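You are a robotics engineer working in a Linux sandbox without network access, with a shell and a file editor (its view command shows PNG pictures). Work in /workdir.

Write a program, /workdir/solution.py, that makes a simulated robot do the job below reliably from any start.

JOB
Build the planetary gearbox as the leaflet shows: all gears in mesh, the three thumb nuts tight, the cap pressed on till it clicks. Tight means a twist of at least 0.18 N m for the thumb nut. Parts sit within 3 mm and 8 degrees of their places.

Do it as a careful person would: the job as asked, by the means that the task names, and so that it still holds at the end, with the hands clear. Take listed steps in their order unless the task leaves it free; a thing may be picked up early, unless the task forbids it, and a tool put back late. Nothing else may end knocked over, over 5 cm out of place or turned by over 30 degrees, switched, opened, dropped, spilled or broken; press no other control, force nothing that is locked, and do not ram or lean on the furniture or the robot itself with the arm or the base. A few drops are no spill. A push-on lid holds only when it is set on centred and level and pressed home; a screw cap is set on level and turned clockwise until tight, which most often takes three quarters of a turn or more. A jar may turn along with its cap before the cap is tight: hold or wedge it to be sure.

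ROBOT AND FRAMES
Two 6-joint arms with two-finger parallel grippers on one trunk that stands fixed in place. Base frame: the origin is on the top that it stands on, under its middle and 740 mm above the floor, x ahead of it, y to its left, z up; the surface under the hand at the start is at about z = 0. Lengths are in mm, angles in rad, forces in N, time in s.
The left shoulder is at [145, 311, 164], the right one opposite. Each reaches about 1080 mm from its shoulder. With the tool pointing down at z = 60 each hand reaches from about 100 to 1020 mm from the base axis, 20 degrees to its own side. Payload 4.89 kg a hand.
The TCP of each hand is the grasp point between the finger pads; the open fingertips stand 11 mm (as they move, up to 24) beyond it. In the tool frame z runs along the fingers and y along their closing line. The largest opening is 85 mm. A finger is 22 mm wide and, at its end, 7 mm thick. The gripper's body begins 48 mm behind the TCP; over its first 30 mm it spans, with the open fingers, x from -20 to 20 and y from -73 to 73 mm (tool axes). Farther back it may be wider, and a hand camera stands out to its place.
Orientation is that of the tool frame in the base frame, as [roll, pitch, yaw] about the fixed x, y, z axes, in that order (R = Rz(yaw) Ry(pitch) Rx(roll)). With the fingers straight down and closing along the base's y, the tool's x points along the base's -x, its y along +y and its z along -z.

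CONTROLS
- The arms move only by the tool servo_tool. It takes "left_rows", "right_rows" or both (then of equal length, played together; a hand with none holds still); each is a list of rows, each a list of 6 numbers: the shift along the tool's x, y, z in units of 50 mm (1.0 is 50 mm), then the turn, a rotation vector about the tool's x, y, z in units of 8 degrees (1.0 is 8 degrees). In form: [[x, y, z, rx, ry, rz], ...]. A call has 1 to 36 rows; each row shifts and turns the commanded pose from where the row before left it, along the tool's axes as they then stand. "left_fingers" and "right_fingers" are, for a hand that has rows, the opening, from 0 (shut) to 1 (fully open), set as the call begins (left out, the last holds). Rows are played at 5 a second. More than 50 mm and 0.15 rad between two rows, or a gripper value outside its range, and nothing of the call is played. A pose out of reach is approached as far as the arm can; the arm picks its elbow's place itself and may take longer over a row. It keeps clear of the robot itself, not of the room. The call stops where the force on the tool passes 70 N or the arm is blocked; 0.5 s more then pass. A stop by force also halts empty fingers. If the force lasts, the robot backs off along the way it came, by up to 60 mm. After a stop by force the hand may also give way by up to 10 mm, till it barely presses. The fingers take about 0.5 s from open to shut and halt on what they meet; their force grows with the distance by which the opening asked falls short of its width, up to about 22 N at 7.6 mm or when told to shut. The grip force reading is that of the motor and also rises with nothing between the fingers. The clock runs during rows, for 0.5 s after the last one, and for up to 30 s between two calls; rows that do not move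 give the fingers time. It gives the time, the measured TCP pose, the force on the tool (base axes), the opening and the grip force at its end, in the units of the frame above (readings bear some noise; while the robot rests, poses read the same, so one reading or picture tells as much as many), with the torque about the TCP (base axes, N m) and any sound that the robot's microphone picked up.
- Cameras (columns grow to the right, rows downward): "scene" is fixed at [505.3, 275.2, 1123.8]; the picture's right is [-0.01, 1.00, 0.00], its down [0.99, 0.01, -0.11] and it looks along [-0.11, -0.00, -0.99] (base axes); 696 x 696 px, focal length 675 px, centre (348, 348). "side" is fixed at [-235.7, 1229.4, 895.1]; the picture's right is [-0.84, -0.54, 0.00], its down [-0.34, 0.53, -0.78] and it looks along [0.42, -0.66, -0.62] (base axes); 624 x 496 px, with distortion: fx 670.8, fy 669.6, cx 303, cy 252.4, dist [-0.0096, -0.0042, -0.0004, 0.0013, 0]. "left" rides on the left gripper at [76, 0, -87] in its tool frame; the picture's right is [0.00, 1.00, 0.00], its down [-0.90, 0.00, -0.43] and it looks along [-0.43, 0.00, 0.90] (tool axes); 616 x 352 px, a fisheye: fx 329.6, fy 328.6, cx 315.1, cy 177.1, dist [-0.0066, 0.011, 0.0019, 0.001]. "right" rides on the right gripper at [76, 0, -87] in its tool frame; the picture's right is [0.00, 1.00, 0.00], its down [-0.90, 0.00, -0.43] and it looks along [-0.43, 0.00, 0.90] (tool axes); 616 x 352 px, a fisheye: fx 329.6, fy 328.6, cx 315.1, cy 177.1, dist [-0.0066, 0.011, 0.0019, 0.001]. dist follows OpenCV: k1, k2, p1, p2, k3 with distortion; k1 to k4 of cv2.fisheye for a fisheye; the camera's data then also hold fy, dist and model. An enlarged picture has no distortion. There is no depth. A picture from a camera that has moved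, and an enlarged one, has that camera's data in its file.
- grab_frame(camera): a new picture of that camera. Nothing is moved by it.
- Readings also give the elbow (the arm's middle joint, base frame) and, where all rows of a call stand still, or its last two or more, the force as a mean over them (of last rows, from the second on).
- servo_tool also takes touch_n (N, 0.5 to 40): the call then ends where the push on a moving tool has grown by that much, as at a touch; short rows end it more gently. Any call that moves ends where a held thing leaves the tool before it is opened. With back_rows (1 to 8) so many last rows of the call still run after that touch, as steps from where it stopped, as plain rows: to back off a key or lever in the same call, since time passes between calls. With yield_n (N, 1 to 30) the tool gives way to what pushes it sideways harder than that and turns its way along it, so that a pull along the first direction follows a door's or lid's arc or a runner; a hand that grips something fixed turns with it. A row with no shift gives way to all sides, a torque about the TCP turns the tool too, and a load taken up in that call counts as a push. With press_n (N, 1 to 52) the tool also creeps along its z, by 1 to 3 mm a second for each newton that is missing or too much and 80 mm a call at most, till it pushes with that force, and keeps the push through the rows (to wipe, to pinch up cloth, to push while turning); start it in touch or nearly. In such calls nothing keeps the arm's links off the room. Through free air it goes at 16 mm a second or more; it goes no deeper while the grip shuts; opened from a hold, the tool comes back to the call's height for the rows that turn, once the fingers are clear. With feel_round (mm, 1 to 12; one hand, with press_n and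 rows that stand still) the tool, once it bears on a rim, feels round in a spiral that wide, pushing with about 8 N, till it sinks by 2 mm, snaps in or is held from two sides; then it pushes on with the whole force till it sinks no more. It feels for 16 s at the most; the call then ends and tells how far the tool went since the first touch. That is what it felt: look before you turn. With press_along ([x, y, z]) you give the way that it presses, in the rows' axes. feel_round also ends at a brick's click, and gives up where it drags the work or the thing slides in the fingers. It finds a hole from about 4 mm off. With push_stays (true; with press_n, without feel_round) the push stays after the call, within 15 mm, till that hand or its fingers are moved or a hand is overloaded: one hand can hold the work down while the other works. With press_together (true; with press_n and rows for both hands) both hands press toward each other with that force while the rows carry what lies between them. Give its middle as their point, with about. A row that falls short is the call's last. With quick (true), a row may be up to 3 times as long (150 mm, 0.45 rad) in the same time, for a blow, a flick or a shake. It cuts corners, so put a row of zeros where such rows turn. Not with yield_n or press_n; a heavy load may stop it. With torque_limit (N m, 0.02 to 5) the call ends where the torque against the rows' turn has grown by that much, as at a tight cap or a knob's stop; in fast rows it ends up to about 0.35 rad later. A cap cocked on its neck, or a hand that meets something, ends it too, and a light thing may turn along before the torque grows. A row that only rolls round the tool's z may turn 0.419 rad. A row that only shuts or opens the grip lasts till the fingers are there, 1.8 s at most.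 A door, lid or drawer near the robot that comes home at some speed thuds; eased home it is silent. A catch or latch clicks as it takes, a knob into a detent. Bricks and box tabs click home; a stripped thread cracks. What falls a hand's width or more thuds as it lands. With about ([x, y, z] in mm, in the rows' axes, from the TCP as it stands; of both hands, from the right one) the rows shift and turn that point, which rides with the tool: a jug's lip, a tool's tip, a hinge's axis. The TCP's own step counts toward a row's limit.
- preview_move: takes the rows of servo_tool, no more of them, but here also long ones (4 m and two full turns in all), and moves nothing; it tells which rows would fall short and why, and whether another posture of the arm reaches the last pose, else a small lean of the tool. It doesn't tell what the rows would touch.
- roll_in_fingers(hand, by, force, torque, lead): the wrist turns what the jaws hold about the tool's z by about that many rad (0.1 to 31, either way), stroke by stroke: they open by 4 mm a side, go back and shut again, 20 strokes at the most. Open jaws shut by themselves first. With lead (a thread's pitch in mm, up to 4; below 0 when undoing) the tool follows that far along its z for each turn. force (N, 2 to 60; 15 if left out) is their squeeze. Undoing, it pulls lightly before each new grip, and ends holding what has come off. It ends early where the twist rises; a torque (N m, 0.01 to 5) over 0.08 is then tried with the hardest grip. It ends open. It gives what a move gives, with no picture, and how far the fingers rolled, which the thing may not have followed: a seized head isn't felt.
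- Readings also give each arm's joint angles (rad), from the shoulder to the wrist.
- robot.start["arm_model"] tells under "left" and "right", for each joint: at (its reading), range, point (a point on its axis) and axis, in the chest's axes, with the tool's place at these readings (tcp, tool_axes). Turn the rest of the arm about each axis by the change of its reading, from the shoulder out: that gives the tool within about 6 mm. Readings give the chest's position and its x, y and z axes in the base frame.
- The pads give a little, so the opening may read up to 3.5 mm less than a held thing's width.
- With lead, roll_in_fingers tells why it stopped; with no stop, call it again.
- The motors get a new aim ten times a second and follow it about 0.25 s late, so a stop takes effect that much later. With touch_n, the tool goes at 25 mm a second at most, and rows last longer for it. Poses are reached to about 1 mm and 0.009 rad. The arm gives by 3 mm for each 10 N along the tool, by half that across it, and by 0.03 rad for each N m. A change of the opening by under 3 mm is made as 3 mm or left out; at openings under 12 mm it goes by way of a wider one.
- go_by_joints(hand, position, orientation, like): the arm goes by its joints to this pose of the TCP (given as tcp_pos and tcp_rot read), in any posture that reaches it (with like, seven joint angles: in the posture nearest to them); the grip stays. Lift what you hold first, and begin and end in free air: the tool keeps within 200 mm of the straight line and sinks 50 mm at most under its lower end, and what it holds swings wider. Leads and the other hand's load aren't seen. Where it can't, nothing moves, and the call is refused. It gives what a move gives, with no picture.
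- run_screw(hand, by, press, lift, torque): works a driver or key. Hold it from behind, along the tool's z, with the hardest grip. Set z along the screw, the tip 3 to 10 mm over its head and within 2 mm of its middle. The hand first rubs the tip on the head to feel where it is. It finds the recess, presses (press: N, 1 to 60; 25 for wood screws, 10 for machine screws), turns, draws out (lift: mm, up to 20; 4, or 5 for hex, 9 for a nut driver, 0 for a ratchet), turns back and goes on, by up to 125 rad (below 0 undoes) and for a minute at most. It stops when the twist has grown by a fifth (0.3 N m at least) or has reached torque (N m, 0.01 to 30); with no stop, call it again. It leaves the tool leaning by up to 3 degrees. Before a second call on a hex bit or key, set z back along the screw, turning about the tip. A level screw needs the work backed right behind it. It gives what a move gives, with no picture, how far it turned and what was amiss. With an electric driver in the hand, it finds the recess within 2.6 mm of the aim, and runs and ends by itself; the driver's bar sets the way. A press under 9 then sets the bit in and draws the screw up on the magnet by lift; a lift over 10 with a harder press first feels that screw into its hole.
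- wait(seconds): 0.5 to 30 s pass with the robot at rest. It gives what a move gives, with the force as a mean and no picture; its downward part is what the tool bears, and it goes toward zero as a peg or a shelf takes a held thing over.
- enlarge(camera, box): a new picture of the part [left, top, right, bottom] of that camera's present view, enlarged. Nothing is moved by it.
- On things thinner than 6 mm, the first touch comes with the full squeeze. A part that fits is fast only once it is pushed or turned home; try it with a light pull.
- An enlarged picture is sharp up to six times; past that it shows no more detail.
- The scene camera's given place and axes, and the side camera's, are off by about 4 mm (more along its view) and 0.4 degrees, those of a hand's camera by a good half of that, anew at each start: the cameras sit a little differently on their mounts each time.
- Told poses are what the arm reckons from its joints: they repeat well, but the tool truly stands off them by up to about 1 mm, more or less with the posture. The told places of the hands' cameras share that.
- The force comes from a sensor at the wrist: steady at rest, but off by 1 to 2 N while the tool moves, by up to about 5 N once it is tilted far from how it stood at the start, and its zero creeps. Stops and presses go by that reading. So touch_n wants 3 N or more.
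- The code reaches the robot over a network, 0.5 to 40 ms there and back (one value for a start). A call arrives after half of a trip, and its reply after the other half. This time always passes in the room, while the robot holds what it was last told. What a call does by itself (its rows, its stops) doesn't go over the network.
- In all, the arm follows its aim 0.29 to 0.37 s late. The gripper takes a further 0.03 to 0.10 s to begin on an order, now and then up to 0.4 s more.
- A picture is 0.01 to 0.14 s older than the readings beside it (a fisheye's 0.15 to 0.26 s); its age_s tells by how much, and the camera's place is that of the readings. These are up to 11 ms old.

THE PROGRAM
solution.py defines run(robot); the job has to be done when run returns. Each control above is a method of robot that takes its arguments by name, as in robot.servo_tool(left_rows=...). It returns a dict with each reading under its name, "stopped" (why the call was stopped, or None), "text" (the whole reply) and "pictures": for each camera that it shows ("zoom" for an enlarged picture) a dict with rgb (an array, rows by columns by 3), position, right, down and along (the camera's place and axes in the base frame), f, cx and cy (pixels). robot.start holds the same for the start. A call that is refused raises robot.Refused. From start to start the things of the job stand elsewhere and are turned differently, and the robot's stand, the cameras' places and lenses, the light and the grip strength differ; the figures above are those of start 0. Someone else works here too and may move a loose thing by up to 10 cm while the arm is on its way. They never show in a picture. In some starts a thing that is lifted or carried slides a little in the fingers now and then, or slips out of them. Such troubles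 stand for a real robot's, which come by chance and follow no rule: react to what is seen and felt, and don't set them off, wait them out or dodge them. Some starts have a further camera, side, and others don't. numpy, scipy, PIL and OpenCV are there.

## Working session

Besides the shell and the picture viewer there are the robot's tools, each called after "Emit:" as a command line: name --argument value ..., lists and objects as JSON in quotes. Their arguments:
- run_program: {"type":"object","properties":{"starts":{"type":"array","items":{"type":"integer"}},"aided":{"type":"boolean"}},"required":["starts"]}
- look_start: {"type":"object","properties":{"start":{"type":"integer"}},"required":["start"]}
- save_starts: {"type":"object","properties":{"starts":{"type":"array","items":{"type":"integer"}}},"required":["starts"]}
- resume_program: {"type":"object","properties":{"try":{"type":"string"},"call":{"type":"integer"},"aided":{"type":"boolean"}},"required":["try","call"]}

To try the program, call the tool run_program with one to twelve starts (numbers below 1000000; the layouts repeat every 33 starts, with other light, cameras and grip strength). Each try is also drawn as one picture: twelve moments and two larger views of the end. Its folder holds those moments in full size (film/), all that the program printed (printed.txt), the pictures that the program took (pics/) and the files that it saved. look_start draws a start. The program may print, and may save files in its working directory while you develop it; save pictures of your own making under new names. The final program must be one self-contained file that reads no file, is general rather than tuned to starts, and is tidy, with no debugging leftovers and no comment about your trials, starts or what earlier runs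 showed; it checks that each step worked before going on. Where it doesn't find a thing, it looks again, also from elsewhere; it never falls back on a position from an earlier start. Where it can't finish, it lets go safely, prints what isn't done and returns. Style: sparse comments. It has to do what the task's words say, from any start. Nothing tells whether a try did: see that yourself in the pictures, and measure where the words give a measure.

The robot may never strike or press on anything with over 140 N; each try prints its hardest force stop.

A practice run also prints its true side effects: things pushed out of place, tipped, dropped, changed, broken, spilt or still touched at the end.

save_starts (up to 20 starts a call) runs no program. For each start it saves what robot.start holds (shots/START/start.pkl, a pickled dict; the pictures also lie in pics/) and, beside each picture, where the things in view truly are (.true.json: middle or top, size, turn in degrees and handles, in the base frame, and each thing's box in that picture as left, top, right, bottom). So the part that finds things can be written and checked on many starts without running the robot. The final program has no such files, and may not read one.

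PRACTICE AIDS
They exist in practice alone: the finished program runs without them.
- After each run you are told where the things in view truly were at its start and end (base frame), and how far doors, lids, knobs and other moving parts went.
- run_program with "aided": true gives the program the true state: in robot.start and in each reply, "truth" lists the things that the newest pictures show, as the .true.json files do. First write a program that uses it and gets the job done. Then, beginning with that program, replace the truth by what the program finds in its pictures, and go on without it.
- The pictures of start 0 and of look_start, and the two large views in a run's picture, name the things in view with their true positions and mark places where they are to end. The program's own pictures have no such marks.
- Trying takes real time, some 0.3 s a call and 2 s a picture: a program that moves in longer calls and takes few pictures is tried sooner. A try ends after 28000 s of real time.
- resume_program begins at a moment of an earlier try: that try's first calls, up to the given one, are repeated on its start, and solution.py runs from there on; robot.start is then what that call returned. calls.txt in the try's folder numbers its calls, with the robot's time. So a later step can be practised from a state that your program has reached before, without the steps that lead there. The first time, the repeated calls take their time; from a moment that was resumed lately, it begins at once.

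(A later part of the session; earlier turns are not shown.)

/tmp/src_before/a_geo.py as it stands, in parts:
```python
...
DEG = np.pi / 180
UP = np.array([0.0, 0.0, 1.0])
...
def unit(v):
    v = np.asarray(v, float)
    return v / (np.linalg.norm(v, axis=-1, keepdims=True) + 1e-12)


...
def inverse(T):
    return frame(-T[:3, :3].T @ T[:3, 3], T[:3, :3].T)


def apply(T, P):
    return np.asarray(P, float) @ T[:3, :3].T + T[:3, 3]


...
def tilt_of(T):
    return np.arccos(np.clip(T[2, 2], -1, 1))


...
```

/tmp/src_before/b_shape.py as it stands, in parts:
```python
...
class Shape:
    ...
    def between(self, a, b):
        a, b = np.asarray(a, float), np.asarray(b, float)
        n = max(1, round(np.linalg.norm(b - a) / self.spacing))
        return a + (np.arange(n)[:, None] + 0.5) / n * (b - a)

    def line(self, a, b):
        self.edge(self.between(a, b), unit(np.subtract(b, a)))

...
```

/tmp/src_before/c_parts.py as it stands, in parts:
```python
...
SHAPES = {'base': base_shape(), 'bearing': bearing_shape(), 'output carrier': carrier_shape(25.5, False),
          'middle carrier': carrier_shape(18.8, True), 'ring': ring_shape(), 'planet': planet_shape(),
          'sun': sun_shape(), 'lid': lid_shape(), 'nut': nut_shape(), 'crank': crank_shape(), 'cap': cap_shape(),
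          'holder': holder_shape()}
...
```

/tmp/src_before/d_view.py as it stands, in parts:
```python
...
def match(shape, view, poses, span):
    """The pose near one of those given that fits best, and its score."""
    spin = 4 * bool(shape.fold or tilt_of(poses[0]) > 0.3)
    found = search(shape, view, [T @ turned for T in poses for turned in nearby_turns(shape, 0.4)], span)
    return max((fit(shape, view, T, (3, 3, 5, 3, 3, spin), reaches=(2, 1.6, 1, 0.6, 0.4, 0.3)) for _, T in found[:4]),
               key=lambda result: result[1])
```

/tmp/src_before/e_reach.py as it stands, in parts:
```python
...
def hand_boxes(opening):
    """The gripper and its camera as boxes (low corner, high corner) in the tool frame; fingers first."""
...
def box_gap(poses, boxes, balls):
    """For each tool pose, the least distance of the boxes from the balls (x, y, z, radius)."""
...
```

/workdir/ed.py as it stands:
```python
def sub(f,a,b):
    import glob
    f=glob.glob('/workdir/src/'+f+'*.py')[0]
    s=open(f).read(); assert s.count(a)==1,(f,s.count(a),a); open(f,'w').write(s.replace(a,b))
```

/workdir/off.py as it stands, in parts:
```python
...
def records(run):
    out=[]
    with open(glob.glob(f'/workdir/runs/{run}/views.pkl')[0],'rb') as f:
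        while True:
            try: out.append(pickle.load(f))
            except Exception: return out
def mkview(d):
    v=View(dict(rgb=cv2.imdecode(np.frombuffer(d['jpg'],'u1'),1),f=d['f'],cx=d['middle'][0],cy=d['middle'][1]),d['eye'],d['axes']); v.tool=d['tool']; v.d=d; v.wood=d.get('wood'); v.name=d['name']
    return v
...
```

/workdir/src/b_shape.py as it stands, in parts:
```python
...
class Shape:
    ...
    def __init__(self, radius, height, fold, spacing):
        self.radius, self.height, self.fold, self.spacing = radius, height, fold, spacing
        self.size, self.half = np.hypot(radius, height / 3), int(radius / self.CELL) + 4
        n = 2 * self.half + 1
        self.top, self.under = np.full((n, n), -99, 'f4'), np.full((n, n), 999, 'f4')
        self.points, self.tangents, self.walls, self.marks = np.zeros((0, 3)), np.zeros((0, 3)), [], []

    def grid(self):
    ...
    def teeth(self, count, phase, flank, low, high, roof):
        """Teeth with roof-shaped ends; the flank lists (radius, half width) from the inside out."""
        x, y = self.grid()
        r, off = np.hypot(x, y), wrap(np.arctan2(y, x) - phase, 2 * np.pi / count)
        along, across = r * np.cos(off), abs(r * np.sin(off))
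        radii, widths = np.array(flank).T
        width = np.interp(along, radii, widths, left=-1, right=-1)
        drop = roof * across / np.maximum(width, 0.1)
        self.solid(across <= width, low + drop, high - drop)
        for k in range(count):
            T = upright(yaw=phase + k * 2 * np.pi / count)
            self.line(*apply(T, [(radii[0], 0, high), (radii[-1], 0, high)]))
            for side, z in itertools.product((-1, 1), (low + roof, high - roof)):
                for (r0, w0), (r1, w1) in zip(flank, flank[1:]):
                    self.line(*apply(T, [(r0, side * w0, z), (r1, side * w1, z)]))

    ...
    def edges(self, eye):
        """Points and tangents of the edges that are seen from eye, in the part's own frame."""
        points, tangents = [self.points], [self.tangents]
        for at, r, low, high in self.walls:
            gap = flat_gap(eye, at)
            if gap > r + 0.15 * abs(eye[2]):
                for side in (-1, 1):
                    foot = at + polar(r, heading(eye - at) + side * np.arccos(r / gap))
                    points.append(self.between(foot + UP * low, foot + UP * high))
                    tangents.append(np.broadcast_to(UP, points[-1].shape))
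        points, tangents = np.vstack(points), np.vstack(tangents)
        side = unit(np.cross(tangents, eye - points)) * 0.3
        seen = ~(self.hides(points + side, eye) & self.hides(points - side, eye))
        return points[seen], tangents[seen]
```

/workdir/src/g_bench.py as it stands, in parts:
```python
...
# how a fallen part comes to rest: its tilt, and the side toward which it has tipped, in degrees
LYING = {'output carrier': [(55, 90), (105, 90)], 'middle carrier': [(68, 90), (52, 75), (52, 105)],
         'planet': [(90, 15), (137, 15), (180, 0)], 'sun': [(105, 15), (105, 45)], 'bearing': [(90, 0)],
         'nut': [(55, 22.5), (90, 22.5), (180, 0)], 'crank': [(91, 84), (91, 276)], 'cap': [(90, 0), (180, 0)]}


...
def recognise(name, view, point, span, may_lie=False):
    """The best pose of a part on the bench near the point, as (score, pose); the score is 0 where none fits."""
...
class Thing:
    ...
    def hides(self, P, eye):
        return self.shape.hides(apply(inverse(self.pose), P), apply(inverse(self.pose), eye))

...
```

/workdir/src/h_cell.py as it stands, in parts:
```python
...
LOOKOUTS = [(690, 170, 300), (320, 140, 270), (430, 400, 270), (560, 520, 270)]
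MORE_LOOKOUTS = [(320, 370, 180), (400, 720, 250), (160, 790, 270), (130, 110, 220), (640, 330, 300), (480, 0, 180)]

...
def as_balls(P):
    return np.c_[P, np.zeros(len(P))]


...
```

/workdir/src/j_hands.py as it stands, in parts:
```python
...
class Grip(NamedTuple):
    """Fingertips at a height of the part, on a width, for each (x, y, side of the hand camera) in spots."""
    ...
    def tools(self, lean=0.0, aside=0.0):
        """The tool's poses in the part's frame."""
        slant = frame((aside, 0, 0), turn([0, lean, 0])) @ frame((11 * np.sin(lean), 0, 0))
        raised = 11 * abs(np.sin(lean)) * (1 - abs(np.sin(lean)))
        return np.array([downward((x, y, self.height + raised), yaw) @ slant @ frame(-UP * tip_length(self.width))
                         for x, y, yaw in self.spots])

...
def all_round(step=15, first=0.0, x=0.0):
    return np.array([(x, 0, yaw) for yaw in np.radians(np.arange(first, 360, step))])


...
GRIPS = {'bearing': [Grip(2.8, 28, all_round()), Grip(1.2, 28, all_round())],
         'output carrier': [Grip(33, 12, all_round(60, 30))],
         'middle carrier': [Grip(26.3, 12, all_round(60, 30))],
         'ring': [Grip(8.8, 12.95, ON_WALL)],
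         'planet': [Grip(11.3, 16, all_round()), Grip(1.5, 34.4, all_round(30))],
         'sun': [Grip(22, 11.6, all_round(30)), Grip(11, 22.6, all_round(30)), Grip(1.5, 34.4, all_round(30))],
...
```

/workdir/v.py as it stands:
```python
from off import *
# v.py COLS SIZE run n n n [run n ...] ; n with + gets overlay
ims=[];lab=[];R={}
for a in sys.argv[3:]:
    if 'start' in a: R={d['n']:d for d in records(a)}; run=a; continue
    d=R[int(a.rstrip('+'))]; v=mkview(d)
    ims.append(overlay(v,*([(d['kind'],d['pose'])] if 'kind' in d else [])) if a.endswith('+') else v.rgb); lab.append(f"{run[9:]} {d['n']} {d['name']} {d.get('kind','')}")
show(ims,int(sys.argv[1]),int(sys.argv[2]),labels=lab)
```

View /workdir/view/m.png

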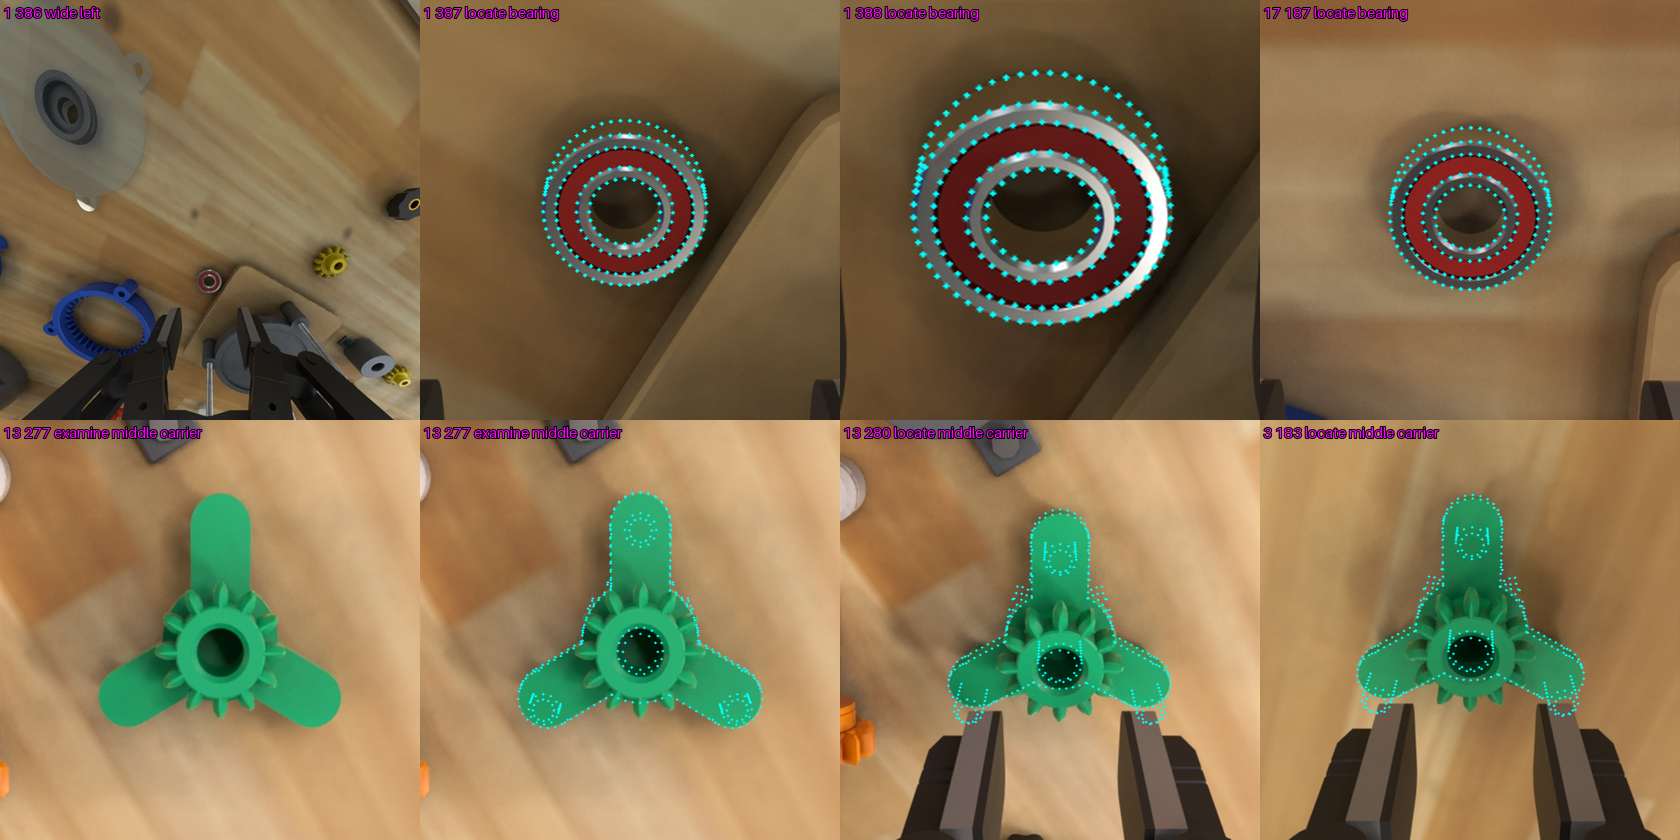

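```bash
cd /workdir && python3 v.py 4 400 028_start1 98 98+ 028_start5 82 83 028_start15 87 87+ 028_start9 157 157+ ; for r in 1:1652:1760 21:1002:1200 21:1570:1700; do IFS=: read s t e <<< $r; echo "## $s"; awk -v t=$t -v e=$e '$1>=t && $1<=e' runs/028_start$s/log.txt | grep -v -E "play|travel" | grep -E "crank|middle" | head -12 | sed 's/  */ /g' | cut -c1-165; done; grep -h -B2 -E "did not get there|could not be lifted" runs/028_start{15,21,3}/log.txt | sed 's/  */ /g' | cut -c1-230
```

```text
## 1
 1652 SABOTAGE crank tilt 72.23
 1668 examine 335 right [ 350.2 -509.79 20. ] [('middle carrier', 0.14)] [ 360.8 -479.61 0. ] 54.41
 1674 examine 336 right [ 526.93 -224.83 4. ] [('bearing', 0.2), ('crank', 0.65)] [ 489.17 -211.58 11.32] -46.71
 1674 fetch crank right [ 489.17 -211.58 11.32] cost 4306.2 unavoidable 0.09 tilt 92.56
 1675 TROUBLE the crank cannot be taken where it lies
 1686 examine 339 scene [ 527.26 -228.79 4. ] [('bearing', 0.17), ('crank', 0.64)] [ 487.25 -212.85 11.35] -47.4
 1689 fetch crank right [ 487.25 -212.85 11.35] cost 3442.53 unavoidable 0.09 tilt 89.27
 1690 bring out crank right 1.58 tilt 89.27 90.0 [36. 3.16 19. ]
 1704 locate 343 crank 0.77 0.16 moved [ 13.63 10.52 -11.23] free z 10.43 tilt 91.19 [ 500.88 -202.34 0.13] -48.15
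 1708 locate 344 crank 0.75 0.13 moved [ 10.62 7.3 -10.23] free z 10.16 tilt 90.48 [ 500.7 -203.56 0.2 ] -46.36
 1717 hold 345 crank 0.71 0.71 [-0.23 0.09 0.01 -0.3 0.77 -0.53] [-0.32 0.11 0.18 -0.65 0.82 -0.71]
 1718 put down crank 0.52 [ 518.42 -292.41 36.02]
## 21
 1002 SABOTAGE middle carrier tilt 79.09
 1019 examine 148 left [237.06 -45.32 20. ] [('middle carrier', 0.41)] [237.4 -46.07 -0.04] 111.83
 1029 examine 151 scene [234.11 -41.61 20. ] [('middle carrier', 0.5)] [234.01 -41.6 -0.01] 111.63
 1033 fetch middle carrier left [234.01 -41.6 -0.01] cost 0.12 unavoidable 0.05 tilt 0.0
 1050 locate 154 middle carrier 0.36 0.36 moved [ 1.15 -4.06 -1.27] free z -2.91 tilt 0.21 [235.16 -45.66 -1.28] 111.9
 1050 TROUBLE the middle carrier is not where it was seen
 1066 examine 158 side [ 348.79 -394.7 20. ] [('middle carrier', 0.45)] [ 391.18 -391.3 11.44] 81.35
 1076 examine 159 side [240.93 -39.81 20. ] [('middle carrier', 0.41)] [236.16 -40.45 -0.01] 111.5
 1081 examine 160 side [ 19.09 1096.9 4. ] [('bearing', 0.0), ('crank', 0.0)] [ 34.77 1108.67 -0. ] 0.0
 1094 examine 162 left [235.49 -44.85 20. ] [('middle carrier', 0.54)] [235.29 -45.45 -0.04] 111.91
 1094 fetch middle carrier left [235.29 -45.45 -0.04] cost 0.13 unavoidable 0.05 tilt 0.0
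 1110 locate 164 middle carrier 0.37 0.37 moved [-0.23 -0.37 -1.37] free z -3.02 tilt 0.74 [235.06 -45.82 -1.41] 111.86
## 21
 1570 SABOTAGE crank tilt 72.91
 1582 examine 241 right [238.85 -44.22 20. ] [('middle carrier', 0.36)] [238.97 -45.54 -0.04] 111.87
 1586 examine 242 right [ 452.72 -217.08 4. ] [('bearing', 0.3), ('crank', 0.37)] [ 441.99 -236.56 0.01] 64.35
 1592 examine 244 scene [ 450.08 -211.36 4. ] [('bearing', 0.28), ('crank', 0.0)] [ 448.21 -208.93 -0. ] 0.0
 1599 examine 249 side [ 348.81 -394.71 20. ] [('middle carrier', 0.13)] [ 355.61 -374.74 -0. ] 48.97
 1693 rummage 254 crank 0.43 [ 447.56 -224.35 14.17] 41.27
 373 travel left [ 400. -150. 80.23] yaw 0.0 extra 0.0 64
 377 play left 36 {} [434.9 113.6 100.7] err [ 18.75 141.81 11.3 ] F [-0.7 0.9 -0.9] w 0.0 stopped in row 15 (left hand): the held thing left the tool; the commanded pose is now the measured one stopped in row 15 (left hand): the 
 377 TROUBLE the left arm did not get there: stopped in row 15 (left hand): the held thing left the tool; the commanded pose is now the measured one
--
 812 travel right [ 160. -790. 420.] yaw 90.0 extra 0.0 9
 814 play right 11 {} [ 232.4 -768.3 421.1] err [72.4 21.7 1.1] F [ 0. -0.3 0.5] w 85.1 stopped in row 8 (right hand): the arm was blocked (upper arm on something outside); the commanded pose is now the measured one the right uppe
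 814 TROUBLE the right arm did not get there: stopped in row 8 (right hand): the arm was blocked (upper arm on something outside); the commanded pose is now the measured one
--
 1862 travel right [225. -50. 85.92] yaw 0.0 extra 0.0 52
 1867 play right 36 {} [238.2 -32.6 95.9] err [ 7.84 10.37 5.97] F [-0.9 -1.9 0.3] w 0.0 stopped in row 26 (right hand): the held thing left the tool; the commanded pose is now the measured one hardest press of base, trunk or arm 
 1867 TROUBLE the right arm did not get there: stopped in row 26 (right hand): the held thing left the tool; the commanded pose is now the measured one
--
 2013 play left 4 {'left_fingers': 0.0} [224.6 -50.9 27. ] err [-1.52 0.11 0.86] F [-0.5 0. 0.6] w 22.0 hardest press of base, trunk or arm so far: 82 N | stops so far: 1
 2016 play left 9 {} [224.4 -50.8 101.6] err [-1.53 0.2 0.35] F [-0.7 -0.3 0.1] w 0.0 stopped in row 9 (left hand): the held thing left the tool; the commanded pose is now the measured one hardest press of base, trunk or arm so fa
 2016 TROUBLE the crank could not be lifted: stopped in row 9 (left hand): the held thing left the tool; the commanded pose is now the measured one
--
 464 travel right [263.99 -35.91 100.43] yaw -135.21 extra 0.0 28
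 469 play right 30 {} [278.2 -39.5 100.1] err [14.21 -3.59 -0.33] F [ 0.4 -0.5 0.4] w 0.0 stopped in row 19 (right hand): the held thing left the tool; the commanded pose is now the measured one stopped in row 19 (right hand): the
 469 TROUBLE the right arm did not get there: stopped in row 19 (right hand): the held thing left the tool; the commanded pose is now the measured one
--
 1072 travel right [ 575. -425. 72.47] yaw 30.0 extra 0.0 37
 1077 play right 36 {} [ 469.5 -393.8 103.9] err [-105.5 31.2 15.8] F [-2.5 -0.1 0.8] w 0.0 stopped in row 22 (right hand): the held thing left the tool; the commanded pose is now the measured one stopped in row 22 (right hand): t
 1077 TROUBLE the right arm did not get there: stopped in row 22 (right hand): the held thing left the tool; the commanded pose is now the measured one
```

View /workdir/view/m.png

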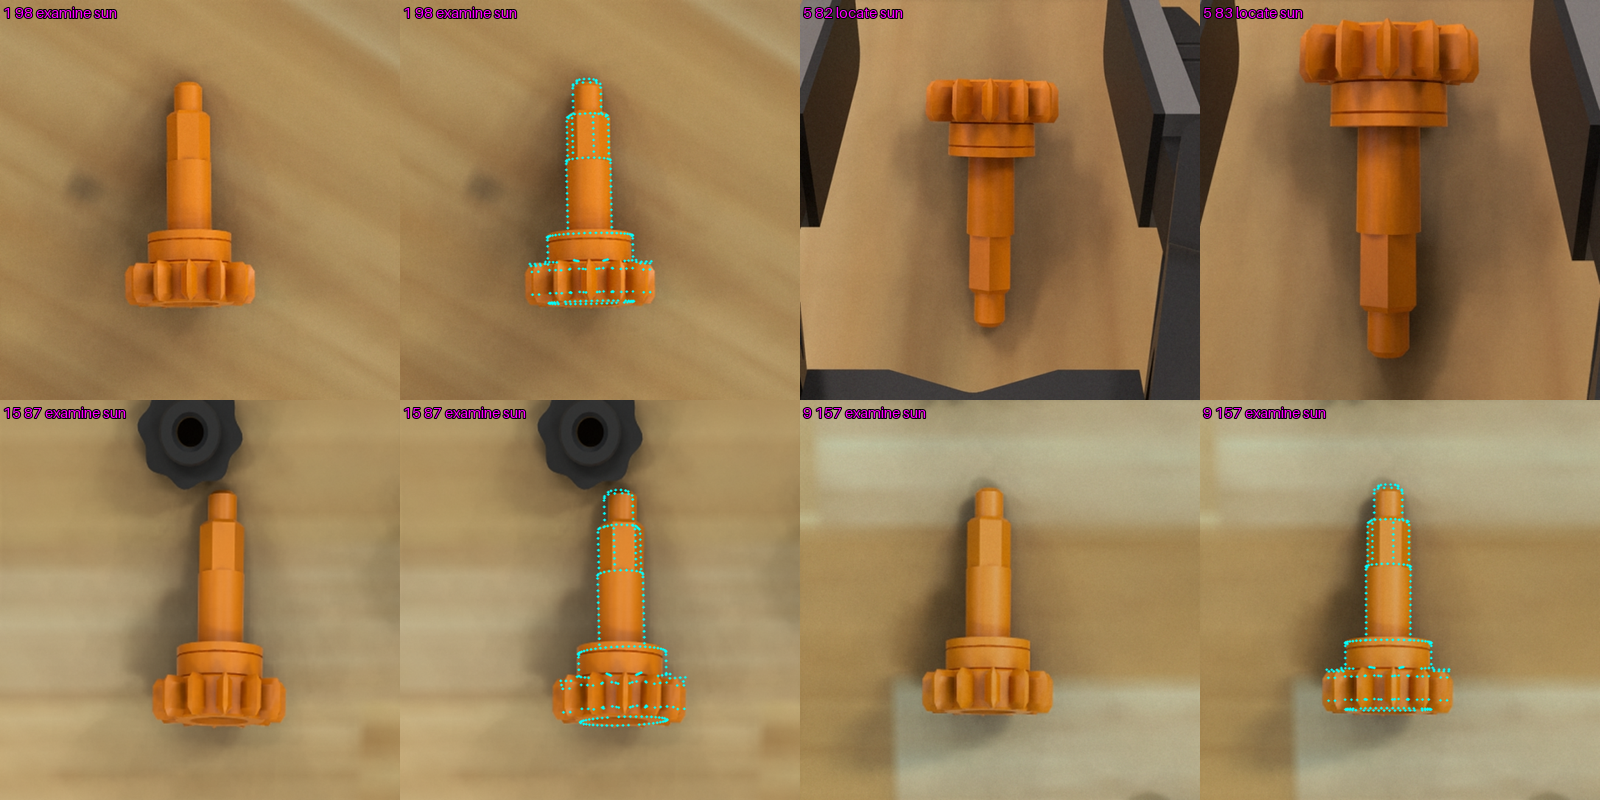

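```bash
cd /workdir; grep -l -E "travel \w+ \[ ?160\. +-?790\." runs/0{19,21,27}*/log.txt; grep -h "blocked" runs/028_start15/log.txt | head -1 | cut -c1-700; python3 v.py 4 400 028_start21 148 158+ 242 254+ 028_start1 336+ 345+ 346 347+; awk '$1>=1718 && $1<=1790' runs/028_start1/log.txt | grep -v -E "play|travel" | grep crank | head -5 | cut -c1-170;  awk '$1>=299 && $1<=345' runs/028_start1/log.txt | sed 's/  */ /g' | cut -c1-150 | head -16
```

```text
  814   play right 11 {} [ 232.4 -768.3  421.1] err [72.4 21.7  1.1] F [ 0.  -0.3  0.5] w 85.1 stopped in row 8 (right hand): the arm was blocked (upper arm on something outside); the commanded pose is now the measured one the right upper arm leant on something, up to 82 N | hardest press of base, trunk or arm so far: 82 N | stops so far: 1 | stopped in row 8 (right hand): the arm was blocked (upper arm on something outside); the commanded pose is now the measured one
 1718 put down crank 0.52 [ 518.42 -292.41   36.02]
 1743 examine 348 right [ 538.53 -308.33    4.  ] [('bearing', 0.14), ('crank', 0.76)] [ 573.06 -289.65   11.37] 179.25
 1743 fetch crank right [ 573.06 -289.65   11.37] cost 5495.28 unavoidable 0.09 tilt 96.92
 1744 TROUBLE the crank cannot be taken where it lies
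 1752 examine 351 scene [ 534.83 -311.53    4.  ] [('bearing', 0.16), ('crank', 0.75)] [ 572.19 -294.02   11.36] 178.45
 299 play right 21 {} [ 300.6 -174.6 70.4] err [0.6 0.4 0.16] F [-1. 0.3 -2.5] w 17.5 
 299 SABOTAGE cap tilt 82.3
 302 play right 4 {'right_fingers': 0.35294117647058826} [ 300.6 -174.6 70.4] err [0.53 0.35 0.14] F [-0.9 0.5 -2.4] w 29.6 
 302 play right 1 {} [ 300.3 -174.9 94.9] err [ 0.16 0.01 -0.38] F [-0.6 0.2 -2.3] w 30.0 
 304 play right 4 {'right_fingers': 0.0} [ 300.4 -174.8 95. ] err [ 0.24 0.11 -0.23] F [-0.5 0.4 -2.4] w 0.0 
 306 play right 12 {} [ 300.4 -174.7 185. ] err [ 0.21 0.19 -0.2 ] F [ 0. 0.5 -2.4] w 0.0 
 306 travel right [ 300.4 -174.7 330. ] yaw 60.0 extra 0.0 10
 308 play right 12 {'right_fingers': 1.0} [ 300.7 -174.5 329.9] err [ 0.3 0.2 -0.1] F [ 0.1 0.6 -0.1] w 85.1 
 314 examine 61 right [350.14 -80.92 6. ] [('cap', 0.96)] [349.32 -80.63 12. ] 179.99
 314 fetch cap left [349.32 -80.63 12. ] cost 20143.01 unavoidable 0.09 tilt 178.21
 315 bring out cap right 2.42 tilt 178.21 135.0 [0. 7.51 2.4 ]
 315 travel right [349.16 -90.51 91.39] yaw 90.69 extra 0.0 11
 318 play right 13 {'right_fingers': 0.36470588235294116} [349.5 -90. 91.5] err [0.34 0.51 0.11] F [-2. 0.1 2. ] w 30.8 
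 323 locate 63 cap 0.97 0.9 moved [ 0.73 0.98 -12.51] free z 11.62 tilt 177.49 [350.05 -79.65 -0.51] -179.99
 325 play right 16 {'touch_n': 6} [349.7 -90.3 43.3] err [-0.2 -0.1 5.15] F [-2. -1.3 2.2] w 30.8 stopped in row 15 (right hand): the force on the too
 325 TROUBLE the fingers met something at the cap
```

View /workdir/view/m.png

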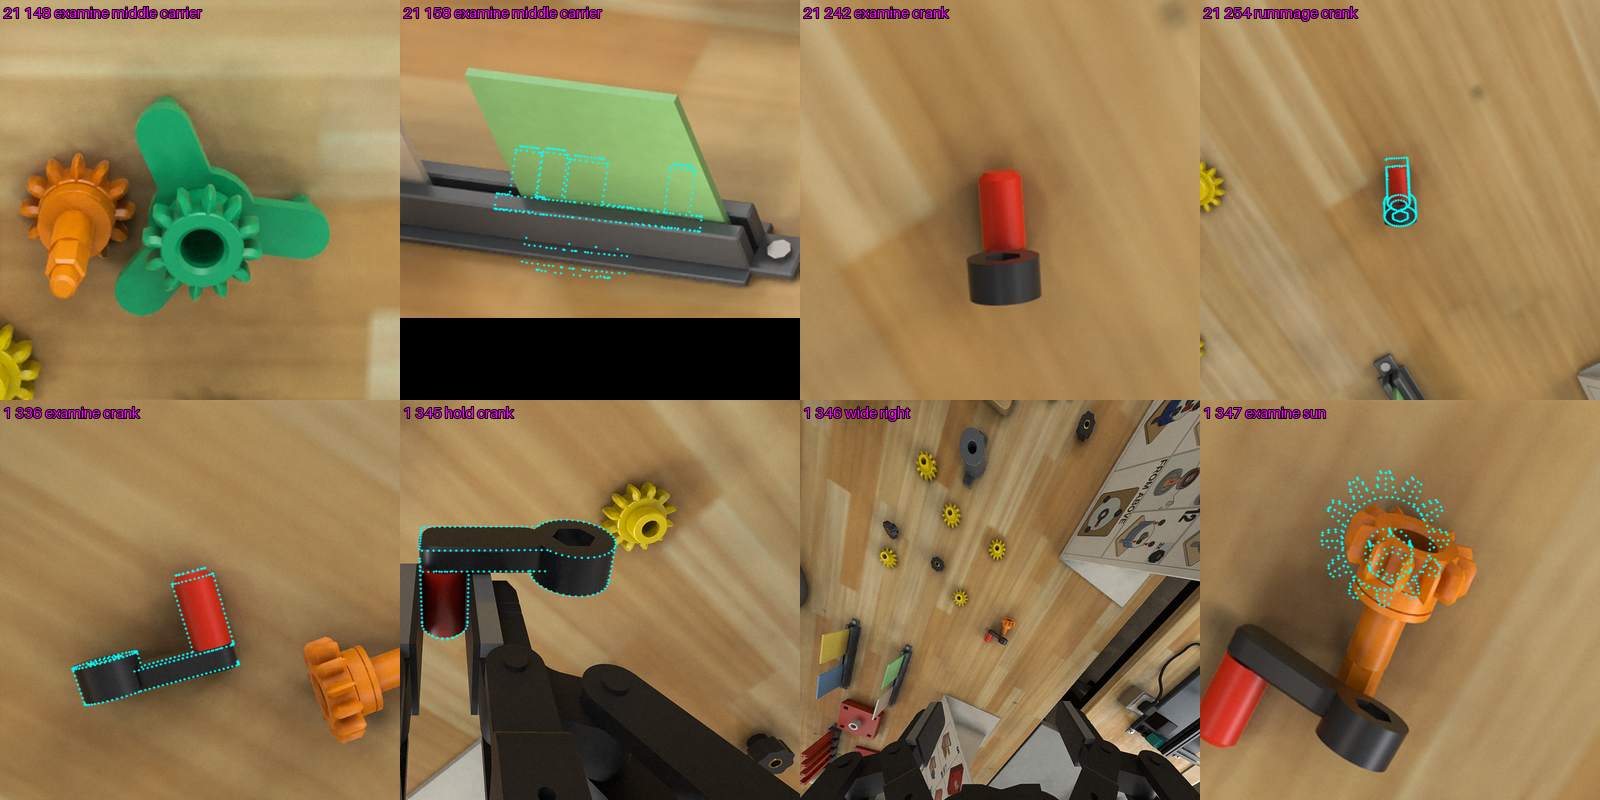

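```bash
cd /workdir && cat > /tmp/e4.py <<'EOF'
from ed import sub
sub('b_', '''        side = unit(np.cross(tangents, eye - points)) * 0.3
        seen = ~(self.hides(points + side, eye) & self.hides(points - side, eye))
        return points[seen], tangents[seen]
''', '''        across = np.cross(tangents, unit(eye - points))
        seen = ~(self.hides(points + 0.3 * unit(across), eye) & self.hides(points - 0.3 * unit(across), eye))
        seen &= np.linalg.norm(across, axis=1) >= 0.8 * from_the_side
        return points[seen], tangents[seen]
''')
sub('b_', '''        points, tangents = [self.points], [self.tangents]
''', '''        points, tangents, from_the_side = [self.points], [self.tangents], abs(unit(eye)[2]) < 0.6
        for rib in self.ribs if from_the_side else []:
            points.append(rib)
            tangents.append(np.broadcast_to(UP, rib.shape))
''')
sub('b_', '''        self.points, self.tangents, self.walls, self.marks = np.zeros((0, 3)), np.zeros((0, 3)), [], []
''', '''        self.points, self.tangents = np.zeros((0, 3)), np.zeros((0, 3))
        self.walls, self.ribs, self.marks = [], [], []
''')
sub('b_', '''            self.line(*apply(T, [(radii[0], 0, high), (radii[-1], 0, high)]))
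''', '''            self.line(*apply(T, [(radii[0], 0, high), (radii[-1], 0, high)]))
            for tip in apply(T, [(radii[widths.argmin()], side * widths.min(), 0) for side in (-1, 1)]):
                self.ribs.append(self.between(tip + UP * (low + roof), tip + UP * (high - roof)))
''')
sub('g_', '''LYING = {'output carrier': [(55, 90), (105, 90)], 'middle carrier': [(68, 90), (52, 75), (52, 105)],
         'planet': [(90, 15), (137, 15), (180, 0)], 'sun': [(105, 15), (105, 45)], 'bearing': [(90, 0)],
         'nut': [(55, 22.5), (90, 22.5), (180, 0)], 'crank': [(91, 84), (91, 276)], 'cap': [(90, 0), (180, 0)]}
''', '''LYING = {'output carrier': [(55, 90), (105, 90), (180, 0)], 'middle carrier': [(68, 90), (52, 75), (52, 105), (180, 0)],
         'planet': [(90, 15), (137, 15), (180, 0)], 'sun': [(105, 15), (105, 45)], 'bearing': [(90, 0)],
         'nut': [(55, 22.5), (90, 22.5), (180, 0)], 'crank': [(91, 84), (91, 276), (90, 0), (155, 180)],
         'cap': [(90, 0), (180, 0)]}
''')
sub('h_', "(400, 720, 250), (160, 790, 270), ", "(400, 720, 250), ")
EOF
PYTHONPATH=. python3 /tmp/e4.py
cat > t_ly.py <<'EOF'
from off import *
import sys
C=[(1,[98,102,336,339,348]),(5,[70,73]),(13,[100,103,277]),(15,[87,89]),(9,[157,159]),(3,[180]),(21,[148,151,158,159,162,242,244])]
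for s,ns in C[int(sys.argv[1])::2]:
    R={d['n']:d for d in records(f'028_start{s}')}
    for n in ns:
        d=R[n]; v=mkview(d); name=d['names'][-1]
        sc,T=recognise(name,v,d['point'],8+d['radius']/2,True)
        T2,s2=match(SHAPES[name],v,[T],4)
        print(s,n,name,round(sc,2),T[:3,3].round(),round(tilt_of(T)/DEG),'| free',round(s2,2),T2[2,3].round(1),round(tilt_of(T2)/DEG),'elev',unit(apply(inverse(T),v.eye))[2].round(2),flush=True)
    if s==5:
        for n in (82,83):
            v=mkview(R[n]); T2,s2=match(SHAPES['sun'],v,[T],9); print(s,n,'locate',round(s2,2),T2[:3,3].round(1),round(tilt_of(T2)/DEG))
EOF
python3 t_ly.py 0 > /tmp/a.txt 2>&1 & python3 t_ly.py 1 > /tmp/b.txt 2>&1; wait; cat /tmp/a.txt /tmp/b.txt
```

```text
1 98 sun 0.51 [ 516. -330.   18.] 107 | free 0.65 19.5 107 elev -0.09
1 102 sun 0.5 [ 512. -332.   18.] 103 | free 0.6 22.0 103 elev -0.27
1 336 crank 0.78 [ 489. -212.   11.] 92 | free 0.8 9.4 92 elev 0.11
1 339 crank 0.75 [ 487. -213.   11.] 90 | free 0.74 15.8 89 elev -0.01
1 348 crank 0.76 [ 573. -290.   11.] 97 | free 0.75 13.6 97 elev -0.29
13 100 sun 0.47 [ 272. -180.   18.] 105 | free 0.58 17.9 107 elev 0.39
13 103 sun 0.55 [ 270. -181.   18.] 104 | free 0.64 20.5 105 elev -0.08
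13 277 middle carrier 0.81 [ 360. -183.   40.] 180 | free 0.8 39.5 180 elev -0.99
9 157 sun 0.58 [ 190. -126.   18.] 104 | free 0.64 18.9 102 elev -0.03
9 159 sun 0.43 [ 193. -128.   18.] 103 | free 0.62 16.2 102 elev -0.37
21 148 middle carrier 0.8 [236. -46.  40.] 180 | free 0.8 39.3 180 elev -0.89
21 151 middle carrier 0.84 [235. -42.  40.] 180 | free 0.84 36.8 180 elev -0.97
21 158 middle carrier 0.13 [ 356. -375.   -0.] 0 | free 0.14 -1.6 1 elev 0.74
21 159 middle carrier 0.73 [234. -41.  40.] 180 | free 0.73 40.9 180 elev -0.75
21 162 middle carrier 0.84 [236. -45.  40.] 180 | free 0.84 39.7 180 elev -0.98
21 242 crank 0.37 [ 442. -237.    0.] 0 | free 0.38 7.7 3 elev 0.98
21 244 crank 0.87 [ 441. -229.   43.] 90 | free 0.87 40.7 90 elev -0.02
5 70 sun 0.57 [ 425. -398.   18.] 104 | free 0.7 22.8 107 elev -0.01
5 73 sun 0.52 [ 423. -395.   18.] 107 | free 0.66 21.7 107 elev -0.12
5 82 locate 0.67 [ 426.1 -396.7   20.4] 106
5 83 locate 0.63 [ 425.9 -396.6   20.5] 107
15 87 sun 0.57 [ 261. -126.   18.] 105 | free 0.62 19.5 106 elev -0.09
15 89 sun 0.37 [ 258. -129.   18.] 105 | free 0.62 21.2 106 elev -0.49
3 180 middle carrier 0.81 [ 624. -444.   40.] 179 | free 0.81 38.8 179 elev -0.99
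```

```bash
cd /workdir && cat > /tmp/e5.py <<'EOF'
from ed import sub
sub('g_', "(4, 4, 0.1, 3, 3, 5) if tilt", "(4, 4, 1, 3, 3, 5) if tilt")
sub('j_', "'output carrier': [Grip(33, 12, all_round(60, 30))],", "'output carrier': [Grip(33, 12, all_round(60, 30)), Grip(6, 12, all_round(60, 30))],")
sub('j_', "'middle carrier': [Grip(26.3, 12, all_round(60, 30))],", "'middle carrier': [Grip(26.3, 12, all_round(60, 30)), Grip(1.5, 34.4, all_round(60, 30))],")
EOF
PYTHONPATH=. python3 /tmp/e5.py
cat > t_cl.py <<'EOF'
from off import *
slants = [(lean, 0) for lean in range(-48, 49, 16)] + [(-16, 4), (0, 4), (0, -4), (16, -4)]
for name,gs in GRIPS.items():
    for g in gs:
        print(name,g.width,[f"{(box_gap(g.tools(l*DEG,a), hand_boxes(g.width + 3), as_balls(SHAPES[name].cloud)) > 0).mean():.1f}" for l,a in slants])
EOF
python3 t_cl.py; python3 t_ly.py 0 2>&1 | grep sun > /tmp/a.txt & python3 t_ly.py 1 2>&1 | grep sun > /tmp/b.txt; wait; cat /tmp/a.txt /tmp/b.txt
```

```text
bearing 28 ['1.0', '1.0', '1.0', '1.0', '1.0', '1.0', '1.0', '1.0', '1.0', '1.0', '1.0']
bearing 28 ['1.0', '1.0', '1.0', '1.0', '1.0', '1.0', '1.0', '1.0', '1.0', '1.0', '1.0']
output carrier 12 ['1.0', '1.0', '1.0', '1.0', '1.0', '1.0', '1.0', '1.0', '1.0', '1.0', '1.0']
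output carrier 12 ['0.0', '0.0', '0.0', '0.0', '0.0', '0.0', '0.0', '0.0', '0.0', '0.0', '0.0']
middle carrier 12 ['1.0', '1.0', '1.0', '1.0', '1.0', '1.0', '1.0', '1.0', '1.0', '1.0', '1.0']
middle carrier 34.4 ['0.0', '0.0', '0.0', '0.0', '0.0', '0.0', '0.0', '0.0', '0.0', '0.0', '0.0']
ring 12.95 ['1.0', '1.0', '1.0', '1.0', '1.0', '1.0', '1.0', '1.0', '1.0', '1.0', '1.0']
planet 16 ['1.0', '1.0', '1.0', '1.0', '1.0', '1.0', '1.0', '1.0', '1.0', '1.0', '1.0']
planet 34.4 ['1.0', '1.0', '1.0', '1.0', '1.0', '1.0', '1.0', '1.0', '1.0', '1.0', '1.0']
sun 11.6 ['1.0', '1.0', '1.0', '1.0', '1.0', '1.0', '1.0', '1.0', '1.0', '1.0', '1.0']
sun 22.6 ['1.0', '1.0', '1.0', '1.0', '1.0', '1.0', '1.0', '1.0', '1.0', '1.0', '1.0']
sun 34.4 ['1.0', '1.0', '1.0', '1.0', '1.0', '1.0', '1.0', '1.0', '1.0', '1.0', '1.0']
lid 38 ['1.0', '1.0', '1.0', '1.0', '1.0', '1.0', '1.0', '1.0', '1.0', '1.0', '1.0']
nut 24.4 ['1.0', '1.0', '1.0', '1.0', '1.0', '1.0', '1.0', '1.0', '1.0', '1.0', '1.0']
crank 22 ['1.0', '1.0', '1.0', '1.0', '1.0', '1.0', '1.0', '1.0', '1.0', '1.0', '1.0']
crank 14 ['1.0', '1.0', '1.0', '1.0', '1.0', '1.0', '1.0', '1.0', '1.0', '1.0', '1.0']
cap 18 ['1.0', '1.0', '1.0', '1.0', '1.0', '1.0', '1.0', '1.0', '1.0', '1.0', '1.0']
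1 98 sun 0.54 [ 517. -330.   21.] 107 | free 0.65 19.9 108 elev -0.09
1 102 sun 0.5 [ 512. -332.   18.] 103 | free 0.6 21.9 103 elev -0.27
13 100 sun 0.47 [ 272. -180.   18.] 105 | free 0.58 18.1 107 elev 0.39
13 103 sun 0.55 [ 270. -181.   20.] 104 | free 0.64 20.6 105 elev -0.08
9 157 sun 0.58 [ 190. -126.   18.] 104 | free 0.64 18.9 102 elev -0.03
9 159 sun 0.43 [ 193. -128.   17.] 103 | free 0.62 16.1 102 elev -0.37
5 70 sun 0.59 [ 425. -397.   21.] 108 | free 0.71 22.6 107 elev -0.07
5 73 sun 0.52 [ 423. -395.   19.] 109 | free 0.66 21.9 107 elev -0.14
15 87 sun 0.57 [ 261. -126.   18.] 105 | free 0.62 19.6 106 elev -0.1
15 89 sun 0.37 [ 258. -129.   18.] 105 | free 0.62 21.5 106 elev -0.49
```

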